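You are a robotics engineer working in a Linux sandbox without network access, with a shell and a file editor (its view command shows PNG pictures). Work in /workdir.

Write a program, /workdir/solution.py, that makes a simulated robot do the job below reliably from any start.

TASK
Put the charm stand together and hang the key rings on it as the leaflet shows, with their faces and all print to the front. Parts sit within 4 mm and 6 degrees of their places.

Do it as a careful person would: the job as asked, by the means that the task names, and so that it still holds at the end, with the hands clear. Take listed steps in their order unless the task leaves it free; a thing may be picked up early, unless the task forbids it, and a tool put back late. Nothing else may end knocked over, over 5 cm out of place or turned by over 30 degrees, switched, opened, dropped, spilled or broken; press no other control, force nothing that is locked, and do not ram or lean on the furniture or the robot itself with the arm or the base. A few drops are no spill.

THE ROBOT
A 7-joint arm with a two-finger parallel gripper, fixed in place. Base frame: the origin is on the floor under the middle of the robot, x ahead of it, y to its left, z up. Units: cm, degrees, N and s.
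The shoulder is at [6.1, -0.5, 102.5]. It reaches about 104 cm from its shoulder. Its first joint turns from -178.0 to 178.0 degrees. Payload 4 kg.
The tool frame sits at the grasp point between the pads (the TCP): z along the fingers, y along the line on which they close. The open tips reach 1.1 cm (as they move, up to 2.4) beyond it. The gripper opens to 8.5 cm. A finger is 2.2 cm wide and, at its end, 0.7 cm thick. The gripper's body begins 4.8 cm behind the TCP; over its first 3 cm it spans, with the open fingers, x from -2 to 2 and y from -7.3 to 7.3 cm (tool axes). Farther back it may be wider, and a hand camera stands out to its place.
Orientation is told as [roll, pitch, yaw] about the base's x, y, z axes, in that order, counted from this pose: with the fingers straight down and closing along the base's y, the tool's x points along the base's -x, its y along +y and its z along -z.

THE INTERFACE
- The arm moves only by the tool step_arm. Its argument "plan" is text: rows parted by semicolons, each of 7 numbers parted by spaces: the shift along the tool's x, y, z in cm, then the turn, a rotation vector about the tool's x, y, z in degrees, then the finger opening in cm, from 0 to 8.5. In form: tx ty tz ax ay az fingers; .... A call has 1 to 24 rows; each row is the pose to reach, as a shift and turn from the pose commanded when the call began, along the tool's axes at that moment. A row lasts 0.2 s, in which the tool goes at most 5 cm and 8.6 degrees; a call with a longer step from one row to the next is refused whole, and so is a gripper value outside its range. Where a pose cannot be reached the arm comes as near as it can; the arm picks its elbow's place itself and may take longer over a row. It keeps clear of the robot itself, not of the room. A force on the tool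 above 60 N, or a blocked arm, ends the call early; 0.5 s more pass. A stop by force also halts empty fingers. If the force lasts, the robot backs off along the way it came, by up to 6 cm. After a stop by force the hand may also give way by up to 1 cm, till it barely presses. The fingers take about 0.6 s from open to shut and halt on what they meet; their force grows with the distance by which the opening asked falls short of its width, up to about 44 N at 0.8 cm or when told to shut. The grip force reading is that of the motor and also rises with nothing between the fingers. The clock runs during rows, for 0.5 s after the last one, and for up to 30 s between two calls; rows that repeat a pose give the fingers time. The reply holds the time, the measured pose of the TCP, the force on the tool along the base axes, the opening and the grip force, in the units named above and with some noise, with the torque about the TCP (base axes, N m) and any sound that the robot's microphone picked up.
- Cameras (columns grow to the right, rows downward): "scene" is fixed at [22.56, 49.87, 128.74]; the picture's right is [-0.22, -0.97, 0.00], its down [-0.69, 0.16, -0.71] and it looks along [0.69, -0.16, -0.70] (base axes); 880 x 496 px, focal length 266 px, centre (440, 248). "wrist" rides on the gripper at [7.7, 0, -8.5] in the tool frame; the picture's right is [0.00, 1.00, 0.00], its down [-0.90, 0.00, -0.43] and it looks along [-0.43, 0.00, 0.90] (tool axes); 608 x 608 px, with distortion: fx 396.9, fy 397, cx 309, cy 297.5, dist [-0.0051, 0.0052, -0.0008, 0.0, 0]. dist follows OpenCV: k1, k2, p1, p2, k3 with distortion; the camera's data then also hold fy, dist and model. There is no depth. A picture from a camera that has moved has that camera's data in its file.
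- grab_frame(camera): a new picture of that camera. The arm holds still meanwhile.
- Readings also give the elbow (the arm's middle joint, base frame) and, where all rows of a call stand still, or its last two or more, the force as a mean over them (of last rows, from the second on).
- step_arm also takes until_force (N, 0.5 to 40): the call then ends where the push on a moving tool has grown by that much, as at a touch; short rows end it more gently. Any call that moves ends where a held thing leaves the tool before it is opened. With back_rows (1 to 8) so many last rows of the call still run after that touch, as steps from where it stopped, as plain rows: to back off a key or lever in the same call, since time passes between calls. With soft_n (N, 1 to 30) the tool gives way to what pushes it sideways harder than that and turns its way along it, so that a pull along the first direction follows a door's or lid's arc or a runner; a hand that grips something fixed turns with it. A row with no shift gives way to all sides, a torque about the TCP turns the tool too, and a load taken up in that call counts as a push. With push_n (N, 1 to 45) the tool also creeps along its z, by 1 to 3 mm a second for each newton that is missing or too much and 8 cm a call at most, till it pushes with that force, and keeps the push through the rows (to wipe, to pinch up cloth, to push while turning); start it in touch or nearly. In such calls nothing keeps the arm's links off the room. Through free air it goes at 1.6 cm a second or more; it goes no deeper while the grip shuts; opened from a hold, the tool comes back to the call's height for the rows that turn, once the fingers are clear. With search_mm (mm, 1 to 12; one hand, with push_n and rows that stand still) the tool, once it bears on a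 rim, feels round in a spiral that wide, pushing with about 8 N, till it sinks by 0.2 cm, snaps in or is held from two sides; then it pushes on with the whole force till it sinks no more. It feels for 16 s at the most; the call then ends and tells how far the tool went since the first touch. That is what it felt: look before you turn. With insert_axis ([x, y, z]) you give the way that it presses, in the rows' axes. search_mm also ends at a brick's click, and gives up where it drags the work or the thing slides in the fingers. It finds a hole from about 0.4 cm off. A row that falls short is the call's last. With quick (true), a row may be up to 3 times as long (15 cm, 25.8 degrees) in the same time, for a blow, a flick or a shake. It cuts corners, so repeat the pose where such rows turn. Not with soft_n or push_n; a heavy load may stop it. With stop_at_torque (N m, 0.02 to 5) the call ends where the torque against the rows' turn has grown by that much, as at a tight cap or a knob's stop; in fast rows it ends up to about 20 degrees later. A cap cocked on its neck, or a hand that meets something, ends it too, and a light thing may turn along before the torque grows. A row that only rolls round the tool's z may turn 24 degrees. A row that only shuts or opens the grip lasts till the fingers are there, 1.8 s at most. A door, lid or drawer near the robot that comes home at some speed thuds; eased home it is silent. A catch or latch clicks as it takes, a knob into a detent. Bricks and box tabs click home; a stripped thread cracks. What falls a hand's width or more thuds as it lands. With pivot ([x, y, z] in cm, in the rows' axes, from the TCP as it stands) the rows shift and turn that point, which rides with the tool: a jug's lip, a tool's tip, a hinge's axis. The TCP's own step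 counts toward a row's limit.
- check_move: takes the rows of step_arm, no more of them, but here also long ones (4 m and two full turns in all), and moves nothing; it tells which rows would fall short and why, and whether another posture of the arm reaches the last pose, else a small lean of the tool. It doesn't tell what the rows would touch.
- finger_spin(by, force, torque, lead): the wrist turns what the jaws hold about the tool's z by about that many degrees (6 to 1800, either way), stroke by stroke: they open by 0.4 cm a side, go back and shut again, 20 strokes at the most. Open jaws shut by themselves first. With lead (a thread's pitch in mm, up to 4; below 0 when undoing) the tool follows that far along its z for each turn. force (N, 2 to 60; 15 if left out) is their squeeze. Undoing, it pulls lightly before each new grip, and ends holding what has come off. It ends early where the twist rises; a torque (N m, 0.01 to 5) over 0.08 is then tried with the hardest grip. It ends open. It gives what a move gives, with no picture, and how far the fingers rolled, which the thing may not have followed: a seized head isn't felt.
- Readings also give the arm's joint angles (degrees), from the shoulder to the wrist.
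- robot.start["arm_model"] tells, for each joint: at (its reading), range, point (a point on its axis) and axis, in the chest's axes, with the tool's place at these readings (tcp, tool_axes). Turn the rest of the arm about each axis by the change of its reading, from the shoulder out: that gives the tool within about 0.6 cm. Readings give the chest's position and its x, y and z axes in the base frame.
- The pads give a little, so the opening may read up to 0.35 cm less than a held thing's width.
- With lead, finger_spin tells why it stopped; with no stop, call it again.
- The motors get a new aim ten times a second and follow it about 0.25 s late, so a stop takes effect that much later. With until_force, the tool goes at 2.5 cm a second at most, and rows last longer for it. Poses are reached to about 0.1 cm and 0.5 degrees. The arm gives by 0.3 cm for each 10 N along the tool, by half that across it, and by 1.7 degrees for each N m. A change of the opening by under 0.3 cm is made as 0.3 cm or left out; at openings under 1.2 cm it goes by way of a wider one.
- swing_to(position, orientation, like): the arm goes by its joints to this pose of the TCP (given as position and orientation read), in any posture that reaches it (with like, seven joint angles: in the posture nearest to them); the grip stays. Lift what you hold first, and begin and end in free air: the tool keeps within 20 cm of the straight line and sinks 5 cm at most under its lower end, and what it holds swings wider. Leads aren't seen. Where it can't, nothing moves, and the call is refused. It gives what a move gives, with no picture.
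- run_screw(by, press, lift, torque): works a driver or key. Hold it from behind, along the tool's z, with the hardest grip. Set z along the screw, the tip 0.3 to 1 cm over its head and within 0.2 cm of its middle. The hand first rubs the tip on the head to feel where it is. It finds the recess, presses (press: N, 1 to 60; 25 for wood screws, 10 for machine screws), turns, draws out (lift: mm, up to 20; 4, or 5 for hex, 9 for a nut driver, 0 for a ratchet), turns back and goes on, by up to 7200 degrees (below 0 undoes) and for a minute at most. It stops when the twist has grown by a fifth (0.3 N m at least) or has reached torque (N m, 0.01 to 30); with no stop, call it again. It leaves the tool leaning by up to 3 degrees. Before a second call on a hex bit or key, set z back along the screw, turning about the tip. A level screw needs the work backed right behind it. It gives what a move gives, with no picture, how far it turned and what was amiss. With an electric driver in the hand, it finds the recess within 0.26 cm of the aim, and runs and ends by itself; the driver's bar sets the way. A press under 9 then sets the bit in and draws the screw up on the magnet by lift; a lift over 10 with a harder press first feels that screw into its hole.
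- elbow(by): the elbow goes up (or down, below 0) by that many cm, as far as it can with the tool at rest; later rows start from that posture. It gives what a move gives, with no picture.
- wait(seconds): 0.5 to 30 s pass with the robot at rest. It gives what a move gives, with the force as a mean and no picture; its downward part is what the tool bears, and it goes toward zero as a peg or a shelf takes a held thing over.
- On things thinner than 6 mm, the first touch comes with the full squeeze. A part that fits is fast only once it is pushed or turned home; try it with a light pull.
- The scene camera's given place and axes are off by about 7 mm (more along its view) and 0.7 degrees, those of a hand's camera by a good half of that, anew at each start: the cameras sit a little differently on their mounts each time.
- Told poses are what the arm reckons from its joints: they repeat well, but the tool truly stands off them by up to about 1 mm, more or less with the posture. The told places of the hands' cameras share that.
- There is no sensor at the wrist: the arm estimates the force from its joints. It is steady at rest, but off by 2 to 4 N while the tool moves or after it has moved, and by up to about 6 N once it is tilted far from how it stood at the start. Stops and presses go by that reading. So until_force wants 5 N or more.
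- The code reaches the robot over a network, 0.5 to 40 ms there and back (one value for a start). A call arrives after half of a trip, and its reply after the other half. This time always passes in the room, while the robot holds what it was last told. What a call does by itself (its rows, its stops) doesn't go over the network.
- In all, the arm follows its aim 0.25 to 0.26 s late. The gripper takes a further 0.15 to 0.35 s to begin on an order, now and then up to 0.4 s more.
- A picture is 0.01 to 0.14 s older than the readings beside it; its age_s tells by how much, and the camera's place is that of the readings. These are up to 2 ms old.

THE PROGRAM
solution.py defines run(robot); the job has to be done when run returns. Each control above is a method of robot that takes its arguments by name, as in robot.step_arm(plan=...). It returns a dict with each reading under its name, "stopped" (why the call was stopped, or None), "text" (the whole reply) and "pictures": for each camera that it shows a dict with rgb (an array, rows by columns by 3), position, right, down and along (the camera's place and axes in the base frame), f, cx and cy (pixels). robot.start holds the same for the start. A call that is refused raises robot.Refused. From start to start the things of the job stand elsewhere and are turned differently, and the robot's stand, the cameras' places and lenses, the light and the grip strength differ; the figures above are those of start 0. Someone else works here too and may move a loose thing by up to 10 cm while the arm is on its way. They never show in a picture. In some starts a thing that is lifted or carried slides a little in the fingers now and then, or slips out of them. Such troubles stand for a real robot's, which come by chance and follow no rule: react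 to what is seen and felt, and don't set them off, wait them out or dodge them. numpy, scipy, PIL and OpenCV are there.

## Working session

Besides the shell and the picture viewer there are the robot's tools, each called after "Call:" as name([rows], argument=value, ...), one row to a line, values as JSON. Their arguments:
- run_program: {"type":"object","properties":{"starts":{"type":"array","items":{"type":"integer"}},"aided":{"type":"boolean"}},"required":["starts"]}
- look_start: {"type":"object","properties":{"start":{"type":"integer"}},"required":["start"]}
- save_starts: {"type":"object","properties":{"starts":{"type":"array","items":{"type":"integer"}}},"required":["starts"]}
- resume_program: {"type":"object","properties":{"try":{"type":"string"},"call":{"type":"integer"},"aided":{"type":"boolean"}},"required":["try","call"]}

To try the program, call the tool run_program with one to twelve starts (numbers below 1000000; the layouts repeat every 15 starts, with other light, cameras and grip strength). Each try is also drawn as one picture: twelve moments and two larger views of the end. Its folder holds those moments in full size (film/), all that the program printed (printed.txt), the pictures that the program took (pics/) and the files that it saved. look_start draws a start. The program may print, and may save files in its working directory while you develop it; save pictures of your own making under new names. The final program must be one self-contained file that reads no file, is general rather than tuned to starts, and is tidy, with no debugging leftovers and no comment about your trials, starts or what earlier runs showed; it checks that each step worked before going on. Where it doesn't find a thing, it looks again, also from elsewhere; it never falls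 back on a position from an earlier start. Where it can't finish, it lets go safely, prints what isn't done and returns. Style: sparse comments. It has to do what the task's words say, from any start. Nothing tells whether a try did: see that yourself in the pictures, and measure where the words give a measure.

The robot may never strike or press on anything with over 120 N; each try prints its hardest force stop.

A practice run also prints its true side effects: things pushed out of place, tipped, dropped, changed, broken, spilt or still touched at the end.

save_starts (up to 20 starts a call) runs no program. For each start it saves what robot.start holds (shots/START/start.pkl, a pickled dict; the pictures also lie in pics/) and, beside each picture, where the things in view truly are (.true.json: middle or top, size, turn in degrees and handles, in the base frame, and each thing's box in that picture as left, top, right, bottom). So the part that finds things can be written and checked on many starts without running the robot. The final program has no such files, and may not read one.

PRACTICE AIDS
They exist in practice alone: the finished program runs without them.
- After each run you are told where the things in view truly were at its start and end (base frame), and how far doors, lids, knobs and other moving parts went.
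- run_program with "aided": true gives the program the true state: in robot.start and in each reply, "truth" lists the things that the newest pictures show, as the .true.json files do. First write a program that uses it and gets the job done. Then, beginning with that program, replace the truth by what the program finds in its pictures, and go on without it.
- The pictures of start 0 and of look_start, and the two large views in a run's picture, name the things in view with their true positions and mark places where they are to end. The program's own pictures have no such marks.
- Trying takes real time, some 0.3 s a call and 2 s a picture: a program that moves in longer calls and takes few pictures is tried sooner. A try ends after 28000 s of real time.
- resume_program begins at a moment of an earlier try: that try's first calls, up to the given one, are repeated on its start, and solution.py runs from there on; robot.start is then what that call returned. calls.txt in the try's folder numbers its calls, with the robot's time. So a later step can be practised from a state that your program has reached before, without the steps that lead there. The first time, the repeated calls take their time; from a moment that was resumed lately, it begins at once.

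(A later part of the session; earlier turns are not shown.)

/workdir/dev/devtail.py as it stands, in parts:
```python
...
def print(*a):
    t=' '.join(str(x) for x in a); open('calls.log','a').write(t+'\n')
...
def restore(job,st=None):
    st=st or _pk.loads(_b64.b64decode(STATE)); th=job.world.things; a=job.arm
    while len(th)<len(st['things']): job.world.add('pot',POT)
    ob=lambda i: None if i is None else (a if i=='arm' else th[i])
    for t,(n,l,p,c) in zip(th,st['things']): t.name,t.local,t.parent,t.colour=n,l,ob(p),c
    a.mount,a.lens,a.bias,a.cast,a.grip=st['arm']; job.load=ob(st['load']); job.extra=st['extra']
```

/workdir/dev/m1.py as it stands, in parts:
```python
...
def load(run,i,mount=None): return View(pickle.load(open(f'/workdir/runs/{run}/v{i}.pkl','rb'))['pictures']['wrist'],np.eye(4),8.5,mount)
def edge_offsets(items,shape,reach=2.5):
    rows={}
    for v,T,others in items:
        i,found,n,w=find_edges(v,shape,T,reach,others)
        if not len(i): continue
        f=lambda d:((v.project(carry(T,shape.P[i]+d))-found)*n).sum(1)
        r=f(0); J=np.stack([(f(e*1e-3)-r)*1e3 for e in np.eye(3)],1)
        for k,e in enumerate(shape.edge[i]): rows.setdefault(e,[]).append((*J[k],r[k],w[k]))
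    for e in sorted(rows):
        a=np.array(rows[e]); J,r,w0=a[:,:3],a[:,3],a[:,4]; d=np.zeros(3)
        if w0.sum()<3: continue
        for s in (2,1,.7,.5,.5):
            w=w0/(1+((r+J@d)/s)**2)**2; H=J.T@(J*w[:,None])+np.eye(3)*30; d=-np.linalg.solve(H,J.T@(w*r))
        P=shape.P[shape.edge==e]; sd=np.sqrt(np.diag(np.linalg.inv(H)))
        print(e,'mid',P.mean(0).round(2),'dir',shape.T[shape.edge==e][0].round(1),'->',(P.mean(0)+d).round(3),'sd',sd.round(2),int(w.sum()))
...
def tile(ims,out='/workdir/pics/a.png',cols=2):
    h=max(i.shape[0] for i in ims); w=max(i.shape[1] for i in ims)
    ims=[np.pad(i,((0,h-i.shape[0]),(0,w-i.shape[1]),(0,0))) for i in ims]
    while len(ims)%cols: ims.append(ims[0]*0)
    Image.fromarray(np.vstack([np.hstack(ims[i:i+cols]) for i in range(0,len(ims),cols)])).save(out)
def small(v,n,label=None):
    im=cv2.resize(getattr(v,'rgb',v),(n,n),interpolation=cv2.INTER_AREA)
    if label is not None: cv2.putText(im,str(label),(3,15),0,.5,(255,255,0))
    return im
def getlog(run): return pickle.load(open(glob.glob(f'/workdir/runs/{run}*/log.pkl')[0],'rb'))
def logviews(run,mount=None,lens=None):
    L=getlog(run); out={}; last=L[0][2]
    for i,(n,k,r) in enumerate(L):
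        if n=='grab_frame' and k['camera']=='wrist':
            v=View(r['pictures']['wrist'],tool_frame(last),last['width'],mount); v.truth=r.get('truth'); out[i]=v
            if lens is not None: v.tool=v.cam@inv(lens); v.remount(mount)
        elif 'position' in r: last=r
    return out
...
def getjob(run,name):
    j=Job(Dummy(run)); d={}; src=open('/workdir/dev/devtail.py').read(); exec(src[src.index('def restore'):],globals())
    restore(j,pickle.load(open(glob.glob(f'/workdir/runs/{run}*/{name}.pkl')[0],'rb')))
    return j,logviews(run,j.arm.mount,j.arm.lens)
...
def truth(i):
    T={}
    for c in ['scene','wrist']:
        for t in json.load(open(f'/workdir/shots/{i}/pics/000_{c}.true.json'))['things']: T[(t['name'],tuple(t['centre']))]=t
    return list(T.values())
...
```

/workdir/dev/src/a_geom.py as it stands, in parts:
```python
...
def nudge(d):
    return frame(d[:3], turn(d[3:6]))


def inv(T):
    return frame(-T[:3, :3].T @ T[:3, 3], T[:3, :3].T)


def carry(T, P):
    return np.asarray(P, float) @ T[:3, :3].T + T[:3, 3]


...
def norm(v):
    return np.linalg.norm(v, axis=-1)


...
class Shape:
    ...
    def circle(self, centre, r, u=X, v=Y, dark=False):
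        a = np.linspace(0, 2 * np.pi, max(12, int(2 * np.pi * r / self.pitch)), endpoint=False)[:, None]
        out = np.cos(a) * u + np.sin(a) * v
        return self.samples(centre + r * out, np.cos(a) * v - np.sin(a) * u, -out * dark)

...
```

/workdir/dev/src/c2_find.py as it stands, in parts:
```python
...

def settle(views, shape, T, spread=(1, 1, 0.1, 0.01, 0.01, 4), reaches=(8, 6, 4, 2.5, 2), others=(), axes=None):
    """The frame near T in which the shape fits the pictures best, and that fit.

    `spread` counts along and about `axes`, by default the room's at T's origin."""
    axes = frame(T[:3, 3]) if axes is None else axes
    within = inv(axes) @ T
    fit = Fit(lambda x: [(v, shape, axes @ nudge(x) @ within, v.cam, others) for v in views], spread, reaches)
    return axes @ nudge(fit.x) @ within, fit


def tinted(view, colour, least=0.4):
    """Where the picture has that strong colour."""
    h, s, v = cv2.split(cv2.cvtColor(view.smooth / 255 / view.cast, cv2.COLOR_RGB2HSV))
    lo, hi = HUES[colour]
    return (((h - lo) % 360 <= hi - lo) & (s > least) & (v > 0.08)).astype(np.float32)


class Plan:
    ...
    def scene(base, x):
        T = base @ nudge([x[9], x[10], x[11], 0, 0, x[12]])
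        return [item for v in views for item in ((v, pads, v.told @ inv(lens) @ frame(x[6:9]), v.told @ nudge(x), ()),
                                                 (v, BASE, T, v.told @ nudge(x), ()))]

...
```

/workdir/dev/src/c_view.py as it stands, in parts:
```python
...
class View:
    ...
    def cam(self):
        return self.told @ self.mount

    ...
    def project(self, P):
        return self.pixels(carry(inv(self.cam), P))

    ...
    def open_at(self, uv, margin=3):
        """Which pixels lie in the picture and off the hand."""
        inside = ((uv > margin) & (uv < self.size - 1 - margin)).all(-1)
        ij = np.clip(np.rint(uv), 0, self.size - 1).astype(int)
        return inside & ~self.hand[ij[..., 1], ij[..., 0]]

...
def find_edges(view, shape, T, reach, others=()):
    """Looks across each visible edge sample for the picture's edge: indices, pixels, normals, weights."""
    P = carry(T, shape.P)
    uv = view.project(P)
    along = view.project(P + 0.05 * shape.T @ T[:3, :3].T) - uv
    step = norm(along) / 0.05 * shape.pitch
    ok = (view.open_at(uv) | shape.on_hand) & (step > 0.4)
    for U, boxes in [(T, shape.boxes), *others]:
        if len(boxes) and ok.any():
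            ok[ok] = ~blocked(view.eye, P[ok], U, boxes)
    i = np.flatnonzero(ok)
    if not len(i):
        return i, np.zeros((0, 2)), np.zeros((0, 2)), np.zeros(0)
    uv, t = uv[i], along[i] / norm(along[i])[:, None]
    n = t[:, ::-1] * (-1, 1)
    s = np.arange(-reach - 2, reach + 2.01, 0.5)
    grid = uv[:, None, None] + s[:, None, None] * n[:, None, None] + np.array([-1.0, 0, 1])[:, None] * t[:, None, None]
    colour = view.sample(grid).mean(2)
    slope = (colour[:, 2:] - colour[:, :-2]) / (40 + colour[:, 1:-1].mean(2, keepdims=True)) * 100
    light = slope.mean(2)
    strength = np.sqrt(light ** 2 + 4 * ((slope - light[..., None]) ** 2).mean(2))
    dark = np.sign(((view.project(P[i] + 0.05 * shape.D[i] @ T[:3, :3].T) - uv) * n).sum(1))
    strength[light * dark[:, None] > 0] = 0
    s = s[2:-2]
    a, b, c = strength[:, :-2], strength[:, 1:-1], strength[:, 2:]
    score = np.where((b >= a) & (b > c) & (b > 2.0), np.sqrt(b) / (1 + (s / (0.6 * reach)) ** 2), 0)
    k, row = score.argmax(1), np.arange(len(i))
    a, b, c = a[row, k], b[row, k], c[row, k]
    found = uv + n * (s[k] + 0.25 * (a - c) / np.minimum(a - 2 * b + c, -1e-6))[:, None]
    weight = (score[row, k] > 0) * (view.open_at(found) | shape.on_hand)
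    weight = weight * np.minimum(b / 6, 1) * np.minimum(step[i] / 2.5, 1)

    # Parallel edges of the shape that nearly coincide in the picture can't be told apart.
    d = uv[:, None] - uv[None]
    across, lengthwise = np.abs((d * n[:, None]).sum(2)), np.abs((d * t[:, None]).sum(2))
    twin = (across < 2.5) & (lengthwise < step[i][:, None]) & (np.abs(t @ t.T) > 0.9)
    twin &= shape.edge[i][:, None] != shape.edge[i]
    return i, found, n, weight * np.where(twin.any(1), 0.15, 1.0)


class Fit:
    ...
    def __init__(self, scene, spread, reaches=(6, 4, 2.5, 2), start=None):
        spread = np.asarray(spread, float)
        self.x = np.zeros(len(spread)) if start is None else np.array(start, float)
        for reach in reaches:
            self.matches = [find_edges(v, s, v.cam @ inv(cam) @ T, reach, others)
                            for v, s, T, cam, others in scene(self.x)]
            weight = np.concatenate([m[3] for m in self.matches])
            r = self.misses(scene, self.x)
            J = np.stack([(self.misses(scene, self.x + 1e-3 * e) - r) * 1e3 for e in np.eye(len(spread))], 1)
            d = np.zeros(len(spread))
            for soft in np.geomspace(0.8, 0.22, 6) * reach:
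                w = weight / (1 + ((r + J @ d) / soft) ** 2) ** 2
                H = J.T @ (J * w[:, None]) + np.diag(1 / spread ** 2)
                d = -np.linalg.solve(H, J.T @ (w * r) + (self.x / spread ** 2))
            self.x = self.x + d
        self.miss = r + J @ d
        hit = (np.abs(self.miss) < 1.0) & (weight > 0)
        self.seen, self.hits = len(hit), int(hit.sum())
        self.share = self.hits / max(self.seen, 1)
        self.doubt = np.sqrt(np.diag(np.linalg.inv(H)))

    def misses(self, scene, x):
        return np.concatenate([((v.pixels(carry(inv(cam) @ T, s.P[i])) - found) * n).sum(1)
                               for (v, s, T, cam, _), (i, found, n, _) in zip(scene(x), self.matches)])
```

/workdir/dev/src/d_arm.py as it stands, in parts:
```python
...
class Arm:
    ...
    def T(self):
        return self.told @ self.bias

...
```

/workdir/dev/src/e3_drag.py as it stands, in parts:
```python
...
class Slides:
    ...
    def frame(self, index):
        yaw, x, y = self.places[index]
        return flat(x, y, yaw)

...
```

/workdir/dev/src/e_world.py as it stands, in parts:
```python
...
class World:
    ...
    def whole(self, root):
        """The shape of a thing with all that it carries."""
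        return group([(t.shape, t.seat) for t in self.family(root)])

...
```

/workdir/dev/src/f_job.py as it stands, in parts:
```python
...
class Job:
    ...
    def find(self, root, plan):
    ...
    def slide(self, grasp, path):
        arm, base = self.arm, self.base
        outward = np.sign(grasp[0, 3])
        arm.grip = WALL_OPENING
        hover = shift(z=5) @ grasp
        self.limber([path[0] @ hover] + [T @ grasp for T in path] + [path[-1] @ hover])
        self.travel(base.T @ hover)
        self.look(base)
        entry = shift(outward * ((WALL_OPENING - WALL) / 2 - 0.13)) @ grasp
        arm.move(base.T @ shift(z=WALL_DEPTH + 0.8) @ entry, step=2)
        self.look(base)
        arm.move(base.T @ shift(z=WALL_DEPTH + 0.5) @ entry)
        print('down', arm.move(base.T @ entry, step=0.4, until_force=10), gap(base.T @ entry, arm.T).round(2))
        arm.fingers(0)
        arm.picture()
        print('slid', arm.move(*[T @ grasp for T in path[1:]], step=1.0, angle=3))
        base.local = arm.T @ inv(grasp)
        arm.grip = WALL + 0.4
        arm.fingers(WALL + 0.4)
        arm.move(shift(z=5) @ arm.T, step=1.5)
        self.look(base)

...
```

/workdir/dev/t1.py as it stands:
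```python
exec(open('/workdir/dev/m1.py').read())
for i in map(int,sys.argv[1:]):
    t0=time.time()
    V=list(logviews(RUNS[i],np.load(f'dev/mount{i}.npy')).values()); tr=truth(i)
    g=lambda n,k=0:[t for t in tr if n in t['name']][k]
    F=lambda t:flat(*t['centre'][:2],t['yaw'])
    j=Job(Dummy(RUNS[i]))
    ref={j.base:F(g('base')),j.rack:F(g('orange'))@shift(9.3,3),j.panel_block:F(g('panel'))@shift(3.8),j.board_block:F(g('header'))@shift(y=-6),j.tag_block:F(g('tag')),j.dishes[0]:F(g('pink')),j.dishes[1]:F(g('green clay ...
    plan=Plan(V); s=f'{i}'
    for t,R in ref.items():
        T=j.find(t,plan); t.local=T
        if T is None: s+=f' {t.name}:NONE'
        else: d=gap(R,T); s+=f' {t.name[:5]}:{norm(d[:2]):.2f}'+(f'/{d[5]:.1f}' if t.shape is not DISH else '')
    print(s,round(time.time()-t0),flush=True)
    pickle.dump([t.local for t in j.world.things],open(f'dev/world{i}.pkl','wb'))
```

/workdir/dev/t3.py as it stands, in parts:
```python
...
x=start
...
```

```bash
cd /workdir; tail -n +20 runs/016_start9/calls.log | cut -c1-200 | sed 's/ q= $//; s/until_force/uf/'
```

```text
STEP side panel 1.5 tilt 50
  #14 step_ t=54 p=[68.08, 18.96, 87.22] w=2.87 F=[2, -1, -2] q=[-25, 52, -47, 105, -13, -6, 60] 
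look panel holder [ 0.07  0.05 -0.02 -0.09 -0.01 -0.09] 0.85 546
  #16 step_ uf=12 t=58 p=[72.19, 22.53, 82.69] w=2.87 F=[2, 0, -4]
approach True [-0.01  0.01  0.04  0.11 -0.04  0.1 ]
  #17 step_ t=60 p=[72.18, 22.54, 82.69] w=0.87 F=[2, 0, -4]
held [ 0.01  0.01 -0.03 -0.21  0.04 -0.1 ] 0.87
  #18 step_ uf=25 t=63 p=[72.19, 22.51, 86.24] w=0.87 F=[1, 0, -4]
load [-0.65 -0.01  0.61  0.02 -0.65 -0.01] 0.28 72 [0.08 0.09 0.2 ]
  #20 step_ t=66 p=[44.78, 35.66, 89.49] w=0.87 F=[2, 0, -1] q=[-21, 55, -62, 115, 0, 9, 69] 
look base [ 0.03 -0.02  0.05 -0.01  0.   -0.06] 1.0 102
load [-0.29  0.01  0.38 -0.   -0.82  0.04] 0.59 74 [0.05 0.06 0.15]
  #22 step_ t=68 p=[45.02, 38.57, 87.86] w=0.93 F=[-1, 0, 9]
look base [ 0.01  0.    0.    0.    0.   -0.03] 1.0 70
load [-0.55  0.01  0.72  0.02  0.    0.04] 0.56 80 [0.1  0.11 0.36]
  #24 step_ t=70 p=[44.96, 38.56, 87.8] w=0.93 F=[-1, 2, 22]
  #25 step_ uf=6 t=71 p=[44.97, 38.72, 87.72] w=0.93 F=[0, 2, 0] q=[-17, 59, -61, 113, 2, 4, 70] stopped in row 3: the force on the tool changed by as much as was asked; the commanded pose no
off [ 0.06  0.65  2.88  1.26 -0.43  0.41]
  #26 step_ push_n=10 search_mm=3 t=88 p=[44.88, 38.87, 87.61] w=0.93 F=[1, -6, 6] q= the tool went since the first touch: [-0.1, 0.15, -0.08]
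off [ 0.13  0.7   2.74  0.75 -0.82 -0.96]
  #27 step_ uf=6 t=89 p=[44.89, 39.08, 87.59] w=0.87 F=[2, -2, 0] q=[-16, 58, -60, 114, 3, 2, 68] stopped in row 3: the force on the tool changed by as much as was asked; the commanded pose n
off [ 0.1   0.95  2.73  0.96 -0.93 -0.21]
  #28 step_ push_n=10 search_mm=3 t=106 p=[44.82, 38.96, 87.44] w=0.93 F=[4, 2, 5] q= the tool went since the first touch: [-0.08, -0.12, -0.1]
off [ 0.1   1.02  2.67  2.06 -1.04 -0.88]
  #29 step_ uf=6 t=107 p=[44.81, 38.96, 87.46] w=0.93 F=[4, 1, -2] q=[-16, 59, -61, 115, 5, 1, 67] stopped in row 3: the force on the tool changed by as much as was asked; the commanded pose 
off [ 0.08  0.95  2.66  1.66 -1.16 -0.44]
  #30 step_ push_n=10 search_mm=3 t=124 p=[44.89, 39.08, 87.32] w=0.93 F=[0, 3, 5] q= the tool went since the first touch: [0.1, 0.08, -0.15]
off [ 0.04  0.89  2.44  0.65 -0.08 -1.51]
  #31 step_ uf=6 t=126 p=[44.9, 39.01, 87.31] w=0.87 F=[0, 2, -1] q=[-16, 59, -60, 114, 5, 2, 65] stopped in row 3: the force on the tool changed by as much as was asked; the commanded pose n
off [ 0.02  0.88  2.45  0.95 -0.02 -1.13]
  #32 step_ push_n=10 search_mm=3 t=142 p=[44.85, 39.1, 87.18] w=0.93 F=[1, -2, 6] q= the tool went since the first touch: [-0.1, 0.05, -0.14]
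off [ 0.17  0.94  2.31  0.85 -0.88 -1.83]
  #33 step_ t=144 p=[44.88, 39.09, 87.18] w=1.80 F=[0, 1, -2]
  #34 step_ t=147 p=[44.03, 33.81, 91.1] w=1.80 F=[1, 1, -2]
look base [ 0.11  0.06 -0.09 -0.01 -0.12 -1.69] 0.47 527
placed [ 0.33 -0.09 -0.04 -0.71 -1.17 -0.54] 0.5 236
STEP side panel 1.5 tilt 50
  #36 step_ t=150 p=[73.12, 13.23, 87.12] w=2.93 F=[1, 0, -2] q=[-30, 56, -47, 94, 1, 4, 52] 
look panel holder [-0.05  0.01  0.    0.02  0.14  0.18] 0.95 317
  #38 step_ uf=12 t=154 p=[77.2, 16.87, 82.62] w=2.93 F=[1, 2, -3]
approach True [-0.08 -0.    0.05 -0.08 -0.14  0.14]
  #39 step_ t=156 p=[77.2, 16.86, 82.63] w=0.87 F=[1, 2, -3]
held [ 0.08 -0.   -0.04  0.08  0.04 -0.14] 0.87
  #40 step_ uf=25 t=158 p=[77.21, 16.79, 86.1] w=0.87 F=[2, 0, -4]
load [ 0.02 -0.   -0.09 -0.01 -0.51 -0.02] 0.8 66 [0.02 0.03 0.15]
  #42 step_ t=162 p=[67.1, 34.15, 88.43] w=0.87 F=[1, 1, -3] q=[-14, 69, -58, 69, 7, 40, 72] 
look base [ 0.05 -0.2  -0.01  0.   -0.    0.35] 0.15 107
load [ 0.02  0.   -0.03 -0.02  0.19  0.04] 0.89 66 [0.02 0.03 0.17]
  #44 step_ t=164 p=[67.43, 37.06, 85.82] w=0.87 F=[1, 1, -1]
look base [ 0.01  0.    0.    0.   -0.    0.14] 0.14 73
load [ 0.01  0.   -0.01 -0.02 -0.07  0.02] 0.88 66 [0.02 0.03 0.17]
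  #46 step_ t=166 p=[67.44, 37.08, 84.48] w=0.87 F=[0, 0, 0]
  #47 step_ uf=6 t=167 p=[67.44, 37.02, 84.49] w=0.87 F=[0, 0, 0] q= stopped in row 4: the force on the tool changed by as much as was asked; the commanded pose now lies on the row's line, as
off [-0.04 -0.05  2.06  0.21  0.18 -0.05]
  #48 step_ push_n=10 search_mm=3 t=184 p=[67.36, 36.95, 83.91] w=0.93 F=[2, -1, 6] q= the tool went since the first touch: [-0.1, -0.11, -0.55]
off [ 0.   -0.02  1.54  1.01 -0.45 -0.43]
  #49 step_ uf=6 t=185 p=[67.44, 36.78, 83.72] w=0.87 F=[0, -1, -1] q= stopped in row 4: the force on the tool changed by as much as was asked; the commanded pose now lies on the row's line, 
off [ 0.06 -0.18  1.35  1.01 -0.01 -0.79]
  #50 step_ push_n=10 search_mm=3 t=202 p=[67.39, 36.75, 83.07] w=0.87 F=[2, -1, 8] q= the tool went since the first touch: [-0.04, -0.01, -0.6]
off [-0.11 -0.16  0.73  1.41 -0.11  1.16]
  #51 step_ uf=6 t=204 p=[67.38, 36.73, 83.1] w=0.87 F=[2, 1, 3] q= stopped in row 4: the force on the tool changed by as much as was asked; the commanded pose now lies on the row's line, as 
off [-0.13 -0.22  0.73  1.11 -0.06  1.24]
  #52 step_ push_n=10 search_mm=3 t=221 p=[67.27, 36.87, 83.05] w=0.93 F=[3, -4, 6] q= the tool went since the first touch: [-0.1, 0.15, -0.05]
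off [-0.18 -0.16  0.65  0.61 -0.01  0.12]
  #53 step_ uf=6 t=222 p=[67.32, 36.83, 83.05] w=0.87 F=[2, -1, 0] q= stopped in row 3: the force on the tool changed by as much as was asked; the commanded pose now lies on the row's line, a
off [-0.19 -0.21  0.64  0.51  0.12  0.67]
  #54 step_ push_n=10 search_mm=3 t=239 p=[67.37, 37.28, 82.98] w=0.87 F=[-1, -4, 8] q= the tool went since the first touch: [0.02, 0.4, -0.07]
off [-0.18  0.27  0.59  0.71 -0.06  1.24]
  #55 step_ t=242 p=[67.36, 37.28, 82.98] w=1.80 F=[0, 0, 0]
  #56 step_ t=244 p=[66.79, 32.06, 86.9] w=1.80 F=[1, 1, -3]
look base [-0.05 -0.24 -0.02 -0.01  0.07  1.52] 0.34 444
placed [-0.11 -0.16  0.31  2.85  0.96 -0.78] 0.45 289
STEP rail 0.36 tilt 18
ease 0.74 [0.84 0.87 0.58 0.6  0.64 0.43 0.52]
  #58 step_ t=250 p=[43.7, 19.97, 116.93] w=1.80 F=[2, 0, -1] q=[-28, -7, -47, 95, -10, 60, 10] 
  #59 swing t=256 p=[43.62, 19.87, 116.85] w=1.80 F=[2, 0, -1] q=[73, -9, 37, 98, 10, 59, -9] 
  #60 step_ t=260 p=[26.62, 50.44, 85.5] w=2.12 F=[1, 0, 0] q=[84, 34, 18, 101, -4, 28, -24] 
look rail holder [-0.04 -0.03 -0.05  0.02 -0.02  0.02] 0.95 728
  #62 step_ uf=12 t=264 p=[28.29, 51.83, 78.74] w=2.12 F=[2, -1, 0]
approach True [-0.06 -0.05 -0.02 -0.02 -0.1  -0.03]
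  #63 step_ t=265 p=[28.29, 51.83, 78.74] w=0.93 F=[2, -1, 0]
held [0.06 0.05 0.02 0.02 0.1  0.03] 0.93
  #64 step_ uf=25 t=268 p=[28.27, 51.82, 82.25] w=0.87 F=[2, 0, -1]
load [ 0.03 -0.02  0.04 -0.03  0.11  0.14] 0.9 131 [0.06 0.08 0.81]
  #66 step_ t=275 p=[54.0, 38.1, 105.73] w=0.87 F=[2, 0, -1] q=[61, 35, 34, 62, -8, 72, -36] 
  #67 step_ t=277 p=[54.5, 38.68, 97.14] w=0.87 F=[1, -2, 2]
look base [-0.02  0.21 -0.15  0.   -0.01 -0.32] 0.16 526
load [-0.09 -0.01 -0.41 -0.13  3.27  0.45] 0.52 129 [0.11 0.13 1.49]
  #69 step_ t=279 p=[55.92, 38.88, 92.64] w=0.87 F=[0, -1, 0]
look base [ 0.06  0.09 -0.15  0.01  0.   -0.08] 0.14 456
load [-0.19 -0.01  0.21 -0.11  1.59  0.46] 0.47 135 [0.08 0.1  1.34]
SAVED hover at call 70
  #71 step_ t=281 p=[56.17, 38.9, 91.73] w=0.87 F=[-3, -1, 1]
ERR (0, 0, 0) [ 0.02 -0.    3.45 -0.26 -0.42  0.15]
  #72 step_ uf=6 t=284 p=[56.22, 38.78, 88.08] w=0.93 F=[-3, -2, 4] q=[55, 47, 27, 71, -13, 55, -33] 
off [ 0.06 -0.11 -0.2  -0.16 -0.22  0.37]
  #74 step_ t=287 p=[56.17, 38.89, 92.65] w=0.87 F=[-2, -1, 0] q=[55, 44, 27, 67, -12, 62, -33] 
look base [ 0.21  0.28  0.02  0.   -0.   -1.28] 0.18 476
load [-0.08  0.01 -0.06 -0.06  1.22  0.26] 0.44 133 [0.09 0.11 1.44]
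  #76 step_ t=289 p=[56.59, 39.16, 91.51] w=0.87 F=[-3, 0, 0]
ERR (0.12, 0, 0) [ 0.11  0.02  3.25  0.08 -0.01  0.21]
  #77 step_ uf=6 t=292 p=[56.69, 38.98, 88.12] w=0.93 F=[-2, -3, 3] q=[55, 48, 28, 68, -15, 58, -32] 
off [ 0.23 -0.16 -0.14 -0.11 -0.11  0.57]
  #79 step_ t=295 p=[56.67, 39.15, 92.67] w=0.87 F=[1, -2, -1] q=[54, 46, 28, 64, -14, 65, -33] 
look base [ 0.    0.4   0.31 -0.    0.01 -0.65] 0.19 493
load [-0.04 -0.   -0.1  -0.05  1.71  0.26] 0.46 127 [0.08 0.1  1.52]
  #81 step_ t=297 p=[56.69, 39.59, 91.75] w=0.87 F=[1, -2, -2]
ERR (0, 0.12, 0) [ 0.09  0.04  3.28 -0.01 -0.12  0.2 ]
  #82 step_ uf=6 t=300 p=[56.68, 39.46, 88.2] w=0.93 F=[2, -3, 1] q=[53, 49, 27, 64, -15, 62, -33] 
off [ 0.05 -0.1  -0.27 -0.23  0.47  0.17]
  #84 step_ t=303 p=[56.57, 39.67, 92.94] w=0.87 F=[2, 1, 0] q=[53, 47, 27, 60, -14, 68, -34] 
look base [-0.34  0.39  0.06  0.01  0.05 -0.35] 0.24 512
load [ 0.04 -0.01 -0.08  0.03 -0.2  -0.15] 0.47 126 [0.09 0.11 1.55]
  #86 step_ t=304 p=[56.39, 39.83, 91.76] w=0.87 F=[1, 0, 0]
ERR (0.12, -0.12, 0.4) [ 0.13 -0.13  3.27 -0.04  0.05  0.18]
  #87 step_ uf=6 t=308 p=[56.5, 39.61, 88.3] w=0.93 F=[2, -3, 2] q=[54, 49, 26, 64, -14, 62, -34] 
off [ 0.25 -0.37 -0.19 -0.54  0.14  0.69]
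  #89 step_ t=310 p=[56.39, 39.8, 93.01] w=0.87 F=[0, 0, -2] q=[53, 46, 27, 61, -14, 68, -35] 
look base [-0.02  0.15  0.13  0.02  0.02 -0.34] 0.25 497
load [ 0.01  0.   -0.    0.   -0.05 -0.02] 0.47 126 [0.09 0.11 1.57]
  #91 step_ t=312 p=[56.18, 40.13, 91.94] w=0.93 F=[2, -3, 0]
ERR (-0.2, 0.15, -0.6) [-0.11 -0.03  3.38 -0.46  0.19 -0.11]
  #92 step_ uf=6 t=315 p=[56.11, 40.31, 88.17] w=0.93 F=[0, -5, 1] q=[55, 49, 28, 64, -16, 62, -35] 
off [-0.19  0.16 -0.39 -0.16  0.1  -0.56]
  #94 step_ t=318 p=[56.06, 40.44, 92.98] w=0.87 F=[2, -1, 0] q=[55, 47, 28, 60, -15, 68, -36] 
look base [0.08 0.06 0.1  0.01 0.01 0.73] 0.21 483
load [ 0.03 -0.   -0.04  0.   -0.54  0.  ] 0.5 126 [0.02 0.03 0.39]
```

```bash
cd /workdir; export OMP_NUM_THREADS=1; python3 - <<'EOF'
exec(open('/workdir/dev/m1.py').read())
j,V=getjob('016','hover')
L=getlog('016')
for i in (15,19,21,23,35,41):
    t=[t for t in V[i].truth if 'panel' in t['name']]; print(i,[(x['centre'],x['yaw'],x.get('tilt')) for x in t])
print(V[19].truth[0])
tile([small(V[i],400,i) for i in (19,21,23,35,41,43)],cols=3)
EOF
```

```text
15 [([75.0, 25.1, 85.4], -48.0, 0), ([80.1, 19.4, 85.4], -48.0, 0)]
19 [([75.2, 25.2, 85.6], -48.0, 1), ([80.1, 19.4, 85.4], -48.0, 0)]
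21 [([45.0, 39.7, 88.9], -3.0, 1), ([80.1, 19.4, 85.4], -48.0, 0)]
23 [([45.2, 42.6, 87.2], -3.0, 2), ([80.1, 19.4, 85.4], -48.0, 0)]
35 [([45.4, 43.1, 86.4], -5.0, 13), ([80.1, 19.4, 85.4], -48.0, 0)]
41 [([45.4, 43.1, 86.4], -5.0, 13), ([80.1, 19.4, 88.9], -48.0, 0)]
{'name': 'slotted stand base', 'centre': [56.2, 38.9, 75.2], 'size': [27.0, 17.0, 2.4], 'yaw': -3.0, 'tilt': 0, 'foot_top_z': [74.0, 76.4]}
```

View /workdir/pics/a.png

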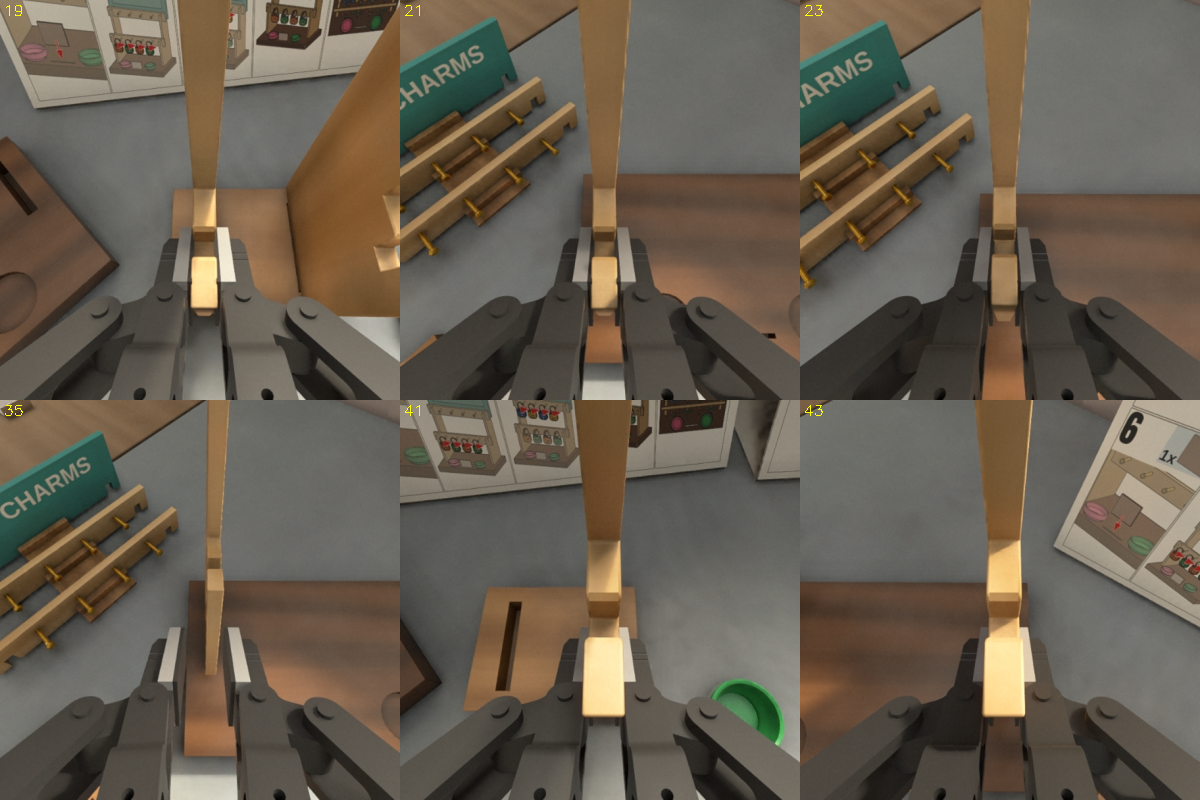

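```bash
cd /workdir; export OMP_NUM_THREADS=1; python3 - <<'EOF'
exec(open('/workdir/dev/m1.py').read())
print(getlog('016')[47][2]['text'].split('\n')[-1][:600]); print([l for l in getlog('016')[47][2]['text'].split('\n') if 'stopped' in l])
class D:
    start={**getlog('013')[0][2]}
import builtins
def gj(run,name):
    j=Job(D); src=open('/workdir/dev/devtail.py').read(); exec(src[src.index('def restore'):],globals())
    restore(j,pickle.load(open(glob.glob(f'/workdir/runs/{run}*/{name}.pkl')[0],'rb'))); return j,logviews(run,j.arm.mount,j.arm.lens)
def draw2(v,shape,T,others=(),s=1):
    im=cv2.resize(v.rgb,None,fx=s,fy=s); i,fo,n,w=find_edges(v,shape,T,2,others); uv=v.project(carry(T,shape.P[i])); m=np.abs(((uv-fo)*n).sum(1))
    for p,ww,mm in zip(uv,w,m): cv2.circle(im,tuple(np.rint(p*s).astype(int).tolist()),1,(0,255,0) if ww>0 and mm<1 else (255,0,0) if ww>0 else (255,0,255),-1)
    return im
j,V=gj('014','s0'); a=draw2(V[16],j.world.whole(j.base),j.base.T)
j,V=gj('014','s1'); b=draw2(V[31],j.world.whole(j.base),j.base.T)
tile([a,b])
EOF
```

```text
stopped in row 4: the force on the tool changed by as much as was asked; the commanded pose now lies on the row's line, as far along as the tool got
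["stopped in row 4: the force on the tool changed by as much as was asked; the commanded pose now lies on the row's line, as far along as the tool got"]
```

View /workdir/pics/a.png

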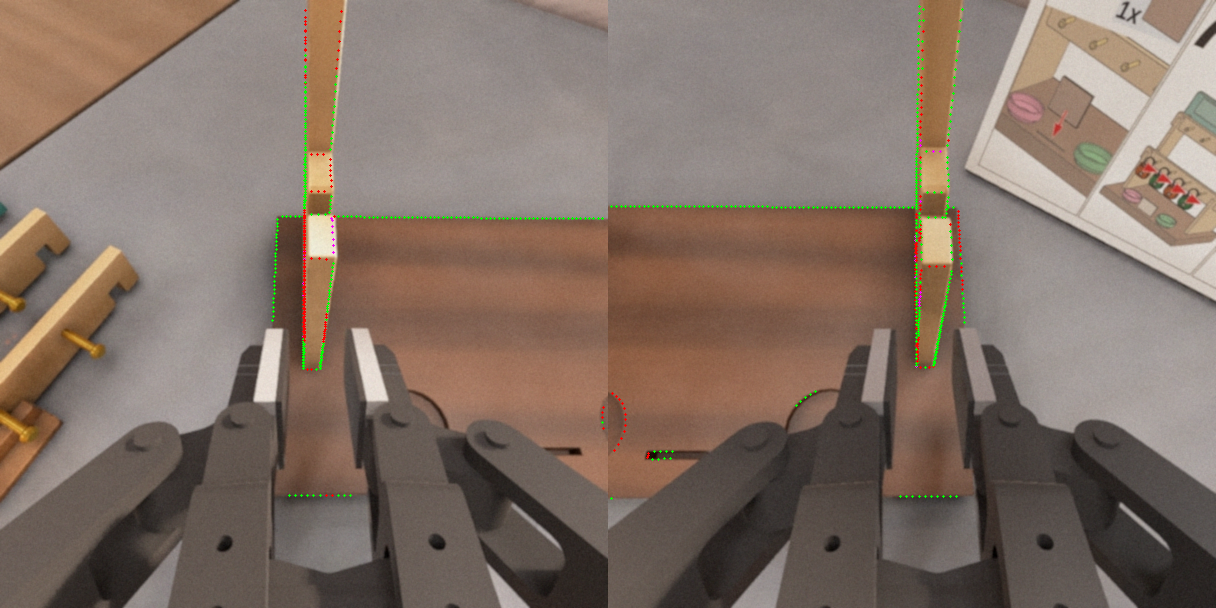

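```bash
cd /workdir; export OMP_NUM_THREADS=1; python3 - <<'EOF'
p='/workdir/dev/src/c_view.py'; s=open(p).read()
s=s.replace('''    """Looks across each visible edge sample for the picture's edge: indices, pixels, normals, weights."""''','''    """Looks across each visible edge sample for the picture's edge.

    Gives the samples' indices, the pixels found, the normals, and how plainly each was and could be seen."""''')
s=s.replace("return i, np.zeros((0, 2)), np.zeros((0, 2)), np.zeros(0)","return i, np.zeros((0, 2)), np.zeros((0, 2)), np.zeros(0), np.zeros(0)")
s=s.replace('''    weight = (score[row, k] > 0) * (view.open_at(found) | shape.on_hand)
    weight = weight * np.minimum(b / 6, 1) * np.minimum(step[i] / 2.5, 1)
''','''    weight = (score[row, k] > 0) * (view.open_at(found) | shape.on_hand) * np.minimum(b / 6, 1)
''')
s=s.replace('''    return i, found, n, weight * np.where(twin.any(1), 0.15, 1.0)
''','''    worth = np.minimum(step[i] / 2.5, 1) * np.where(twin.any(1), 0.15, 1.0)
    return i, found, n, weight * worth, worth
''')
a=s.index("        self.miss = r + J @ d"); b=s.index("    def misses")
s=s[:a]+'''        self.doubt = np.sqrt(np.diag(np.linalg.inv(H)))

        # The share of the visible edges that were found in place; a long edge counts little more than a short one.
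        worth, slack = [], []
        for (v, s, T, cam, _), (i, *_, plain) in zip(scene(self.x), self.matches):
            worth.append(plain / np.sqrt(np.maximum(np.bincount(s.edge[i], plain)[s.edge[i]], 3)))
            slack.append(np.clip(0.06 * v.f[0] / norm(carry(T, s.P[i]) - cam[:3, 3]), 1, 2.5))
        worth, hit = np.concatenate(worth), (np.abs(r + J @ d) < np.concatenate(slack)) & (weight > 0)
        self.seen, self.share = len(hit), worth @ hit / (worth.sum() + 0.1)

'''+s[b:]
s=s.replace("for (v, s, T, cam, _), (i, found, n, _) in zip(scene(x), self.matches)])","for (v, s, T, cam, _), (i, found, n, *_) in zip(scene(x), self.matches)])")
open(p,'w').write(s)
p='/workdir/dev/src/c2_find.py'; s=open(p).read()
s=s.replace("reaches=(8, 6, 4, 2.5, 2), others=(), axes=None):","reaches=(9, 6, 4, 2.5, 2.5), others=(), axes=None):")
s=s.replace('''def tinted(''','''def hunt(views, shape, T, spread, tries, enough, others=(), axes=None):
    """Like `settle`, but if the fit is poor it starts again from each of `tries`, steps along and about the axes."""
    axes = frame(T[:3, 3]) if axes is None else axes
    best = settle(views, shape, T, spread, others=others, axes=axes)
    seen = best[1].seen
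    for step in sorted(tries, key=lambda step: norm(np.array(step) / spread)):
        if best[1].share >= enough:
            break
        there = axes @ nudge(step)
        U, fit = settle(views, shape, there @ inv(axes) @ T, spread, (14, 8, 4, 2.5), others, there)
        if fit.share > best[1].share + 0.05 and fit.seen > 0.4 * seen:
            best = settle(views, shape, U, spread, (4, 2.5), others, U @ inv(T) @ axes)
    return best


def tinted(''')
open(p,'w').write(s)
p='/workdir/dev/m1.py'; s=open(p).read()
s=s.replace("i,found,n,w=find_edges","i,found,n,w,_=find_edges").replace("i,fo,n,w=find_edges","i,fo,n,w,_=find_edges")
s+='''
def draw2(v,items,s=1):
    im=cv2.resize(v.rgb,None,fx=s,fy=s,interpolation=cv2.INTER_AREA if s<1 else cv2.INTER_CUBIC)
    for shape,T,*o in items:
        i,fo,n,w,_=find_edges(v,shape,T,2.5,o[0] if o else ()); uv=v.project(carry(T,shape.P[i])); m=np.abs(((uv-fo)*n).sum(1))
        for p,ww,mm in zip(uv,w,m): cv2.circle(im,tuple(np.rint((p+.5)*s-.5).astype(int).tolist()),1 if s>.9 else 0,(0,255,0) if ww>0 and mm<1.5 else (255,0,0) if ww>0 else (255,0,255),-1)
    return im
'''
open(p,'w').write(s)
p='/workdir/dev/t1.py'; s=open(p).read()
s=s.replace("T=j.find(t,plan); t.local=T","T=j.find(t,plan); t.local=T\n        if T is not None: s+=' [%.2f]'%settle(V,j.world.whole(t),T)[1].share")
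s=s.replace("    print(s,round","    for t in j.pots: t.local=j.find(t,plan); s+=' pot '+str(None if t.local is None else t.T[:2,3].round())\n    print(s,round")
open(p,'w').write(s)
EOF
(python3 dev/t1.py 0 1 2 3 4 5 6 7 > /tmp/o1 2>&1 &  python3 dev/t1.py 8 9 10 11 12 13 14 > /tmp/o2 2>&1; wait); cat /tmp/o1 /tmp/o2; cat dev/t2.py
```

```text
0 [0.98] base:0.22/0.3 [0.96] key r:0.10/-0.2 [0.90] panel:0.27/-0.1 [0.95] rail :0.15/0.3 [0.95] tag h:0.24/0.6 [0.99] pink :0.23 [0.94] green:0.19 [0.89] leafl:0.13/0.1 pot [92. -9.] pot [ 86. -15.] 16
1 [0.93] base:0.08/-0.4 [0.84] key r:0.04/-0.5 [0.87] panel:0.11/0.3 [0.88] rail :0.03/0.5 [0.92] tag h:0.10/-0.1 [0.95] pink :0.05 [0.85] green:0.04 [0.90] leafl:0.21/0.1 pot [85. -9.] pot [ 79. -15.] 14
2 [0.91] base:0.09/0.0 [0.94] key r:0.08/0.3 [0.93] panel:0.12/-0.5 [0.94] rail :0.10/-0.3 [0.92] tag h:0.10/0.5 [0.71] pink :0.09 [0.81] green:0.07 [0.98] leafl:0.21/0.1 pot [89. -5.] pot [ 82. -12.] 15
3 [0.99] base:0.09/-0.2 [0.90] key r:0.04/-0.4 [0.93] panel:0.04/-0.5 [0.96] rail :0.07/0.3 [0.96] tag h:0.06/-0.4 [0.92] pink :0.04 [0.86] green:0.10 [0.91] leafl:0.05/-0.0 pot [85. -9.] pot [ 79. -15.] 14
4 [0.91] base:0.09/-0.1 [0.92] key r:0.13/0.2 [0.85] panel:0.06/-0.4 [0.89] rail :0.10/0.2 [0.95] tag h:0.03/-0.0 [0.93] pink :0.04 [0.75] green:0.05 [0.86] leafl:0.16/0.1 pot [ 92. -16.] pot [ 86. -22.] 14
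5 [0.99] base:0.20/-0.2 [0.87] key r:0.17/0.2 [0.89] panel:0.12/-0.0 [0.94] rail :0.13/-0.2 [0.98] tag h:0.20/-0.2 [0.95] pink :0.21 [0.93] green:0.10 [0.96] leafl:0.16/0.1 pot [92. -2.] pot [86. -8.] 14
6 [0.91] base:0.10/-0.4 [0.92] key r:0.07/-0.1 [0.85] panel:0.04/-0.5 [0.95] rail :0.09/-0.5 [0.92] tag h:0.08/-0.1 [0.71] pink :0.13 [0.77] green:0.13 [0.89] leafl:0.08/0.0 pot [92. -9.] pot [ 86. -15.] 15
7 [0.97] base:0.12/0.2 [0.95] key r:0.14/-0.2 [0.88] panel:0.20/-0.9 [0.95] rail :0.05/-0.3 [0.97] tag h:0.15/0.2 [0.97] pink :0.13 [0.83] green:0.11 [0.79] leafl:1.20/0.1 pot [96. -5.] pot [ 89. -12.] 14
8 [1.00] base:0.11/-0.1 [0.89] key r:0.14/-0.3 [0.93] panel:0.05/-0.4 [0.97] rail :0.11/0.3 [0.99] tag h:0.09/-0.2 [0.92] pink :0.11 [0.82] green:0.11 [0.89] leafl:0.10/0.1 pot [96. -5.] pot [ 90. -12.] 16
9 [1.00] base:0.12/-0.1 [0.82] key r:0.10/-0.2 [0.91] panel:0.01/-0.3 [0.93] rail :0.06/-0.5 [0.93] tag h:0.08/0.2 [0.55] pink :0.43 [0.86] green:0.07 [0.89] leafl:0.10/0.1 pot [82. -5.] pot [ 75. -12.] 14
10 [0.87] base:0.15/-0.0 [0.91] key r:0.09/0.2 [0.85] panel:0.07/-0.1 [0.89] rail :0.16/-0.2 [0.89] tag h:0.09/-0.5 [0.68] pink :0.10 [0.63] green:0.11 [0.92] leafl:0.14/0.0 pot [92. -2.] pot [86. -8.] 15
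11 [0.98] base:0.12/-0.2 [0.94] key r:0.07/0.0 [0.87] panel:0.06/-0.5 [0.93] rail :0.12/0.3 [0.93] tag h:0.08/-0.4 [0.91] pink :0.03 [0.57] green:0.37 [0.75] leafl:0.86/0.0 pot [92. -2.] pot [86. -8.] 15
12 [0.99] base:0.05/0.0 [0.94] key r:0.06/-0.0 [0.91] panel:0.13/-0.5 [0.96] rail :0.07/-0.1 [0.94] tag h:0.11/0.2 [0.60] pink :0.35 [0.91] green:0.10 [0.95] leafl:0.22/0.1 pot [89. -5.] pot [ 82. -12.] 14
13 [0.90] base:0.11/0.4 [0.90] key r:0.11/-0.2 [0.89] panel:0.11/-0.8 [0.90] rail :0.08/-0.1 [0.94] tag h:0.05/0.3 [0.90] pink :0.04 [0.53] green:0.09 [0.86] leafl:0.08/0.1 pot [ 92. -16.] pot [ 86. -22.] 15
14 [0.93] base:0.05/0.5 [0.97] key r:0.08/-0.1 [0.85] panel:0.03/0.1 [0.94] rail :0.08/-0.5 [0.95] tag h:0.02/0.3 [0.95] pink :0.01 [0.90] green:0.10 [0.88] leafl:0.10/0.0 pot [89. -5.] pot [ 82. -12.] 14
exec(open('/workdir/dev/m1.py').read())
import time
np.set_printoptions(suppress=True,linewidth=200)
for i in map(int,sys.argv[1:]):
    t0=time.time()
    V=list(logviews(RUNS[i]).values()); tr=truth(i)
    r=calibrate(V)
    if r is None: print(i,'none'); continue
    t=[t for t in tr if 'base' in t['name']][0]; ref=flat(*t['centre'][:2],t['yaw'])
    B=find_base(V); B,f=settle(V,BASE,B)
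    v=V[1]; p=pad_shape(v.width); U,g=settle(V[1:2],p,v.cam@inv(r[1]),spread=[.001]*6,reaches=(2,))
    print(i,gap(np.eye(4),r[0]).round(2),gap(LENS,r[1]).round(2),gap(ref,B).round(2),round(f.share,2),round(g.share,2),round(time.time()-t0))
    np.save(f'dev/mount{i}.npy',r[0])
```

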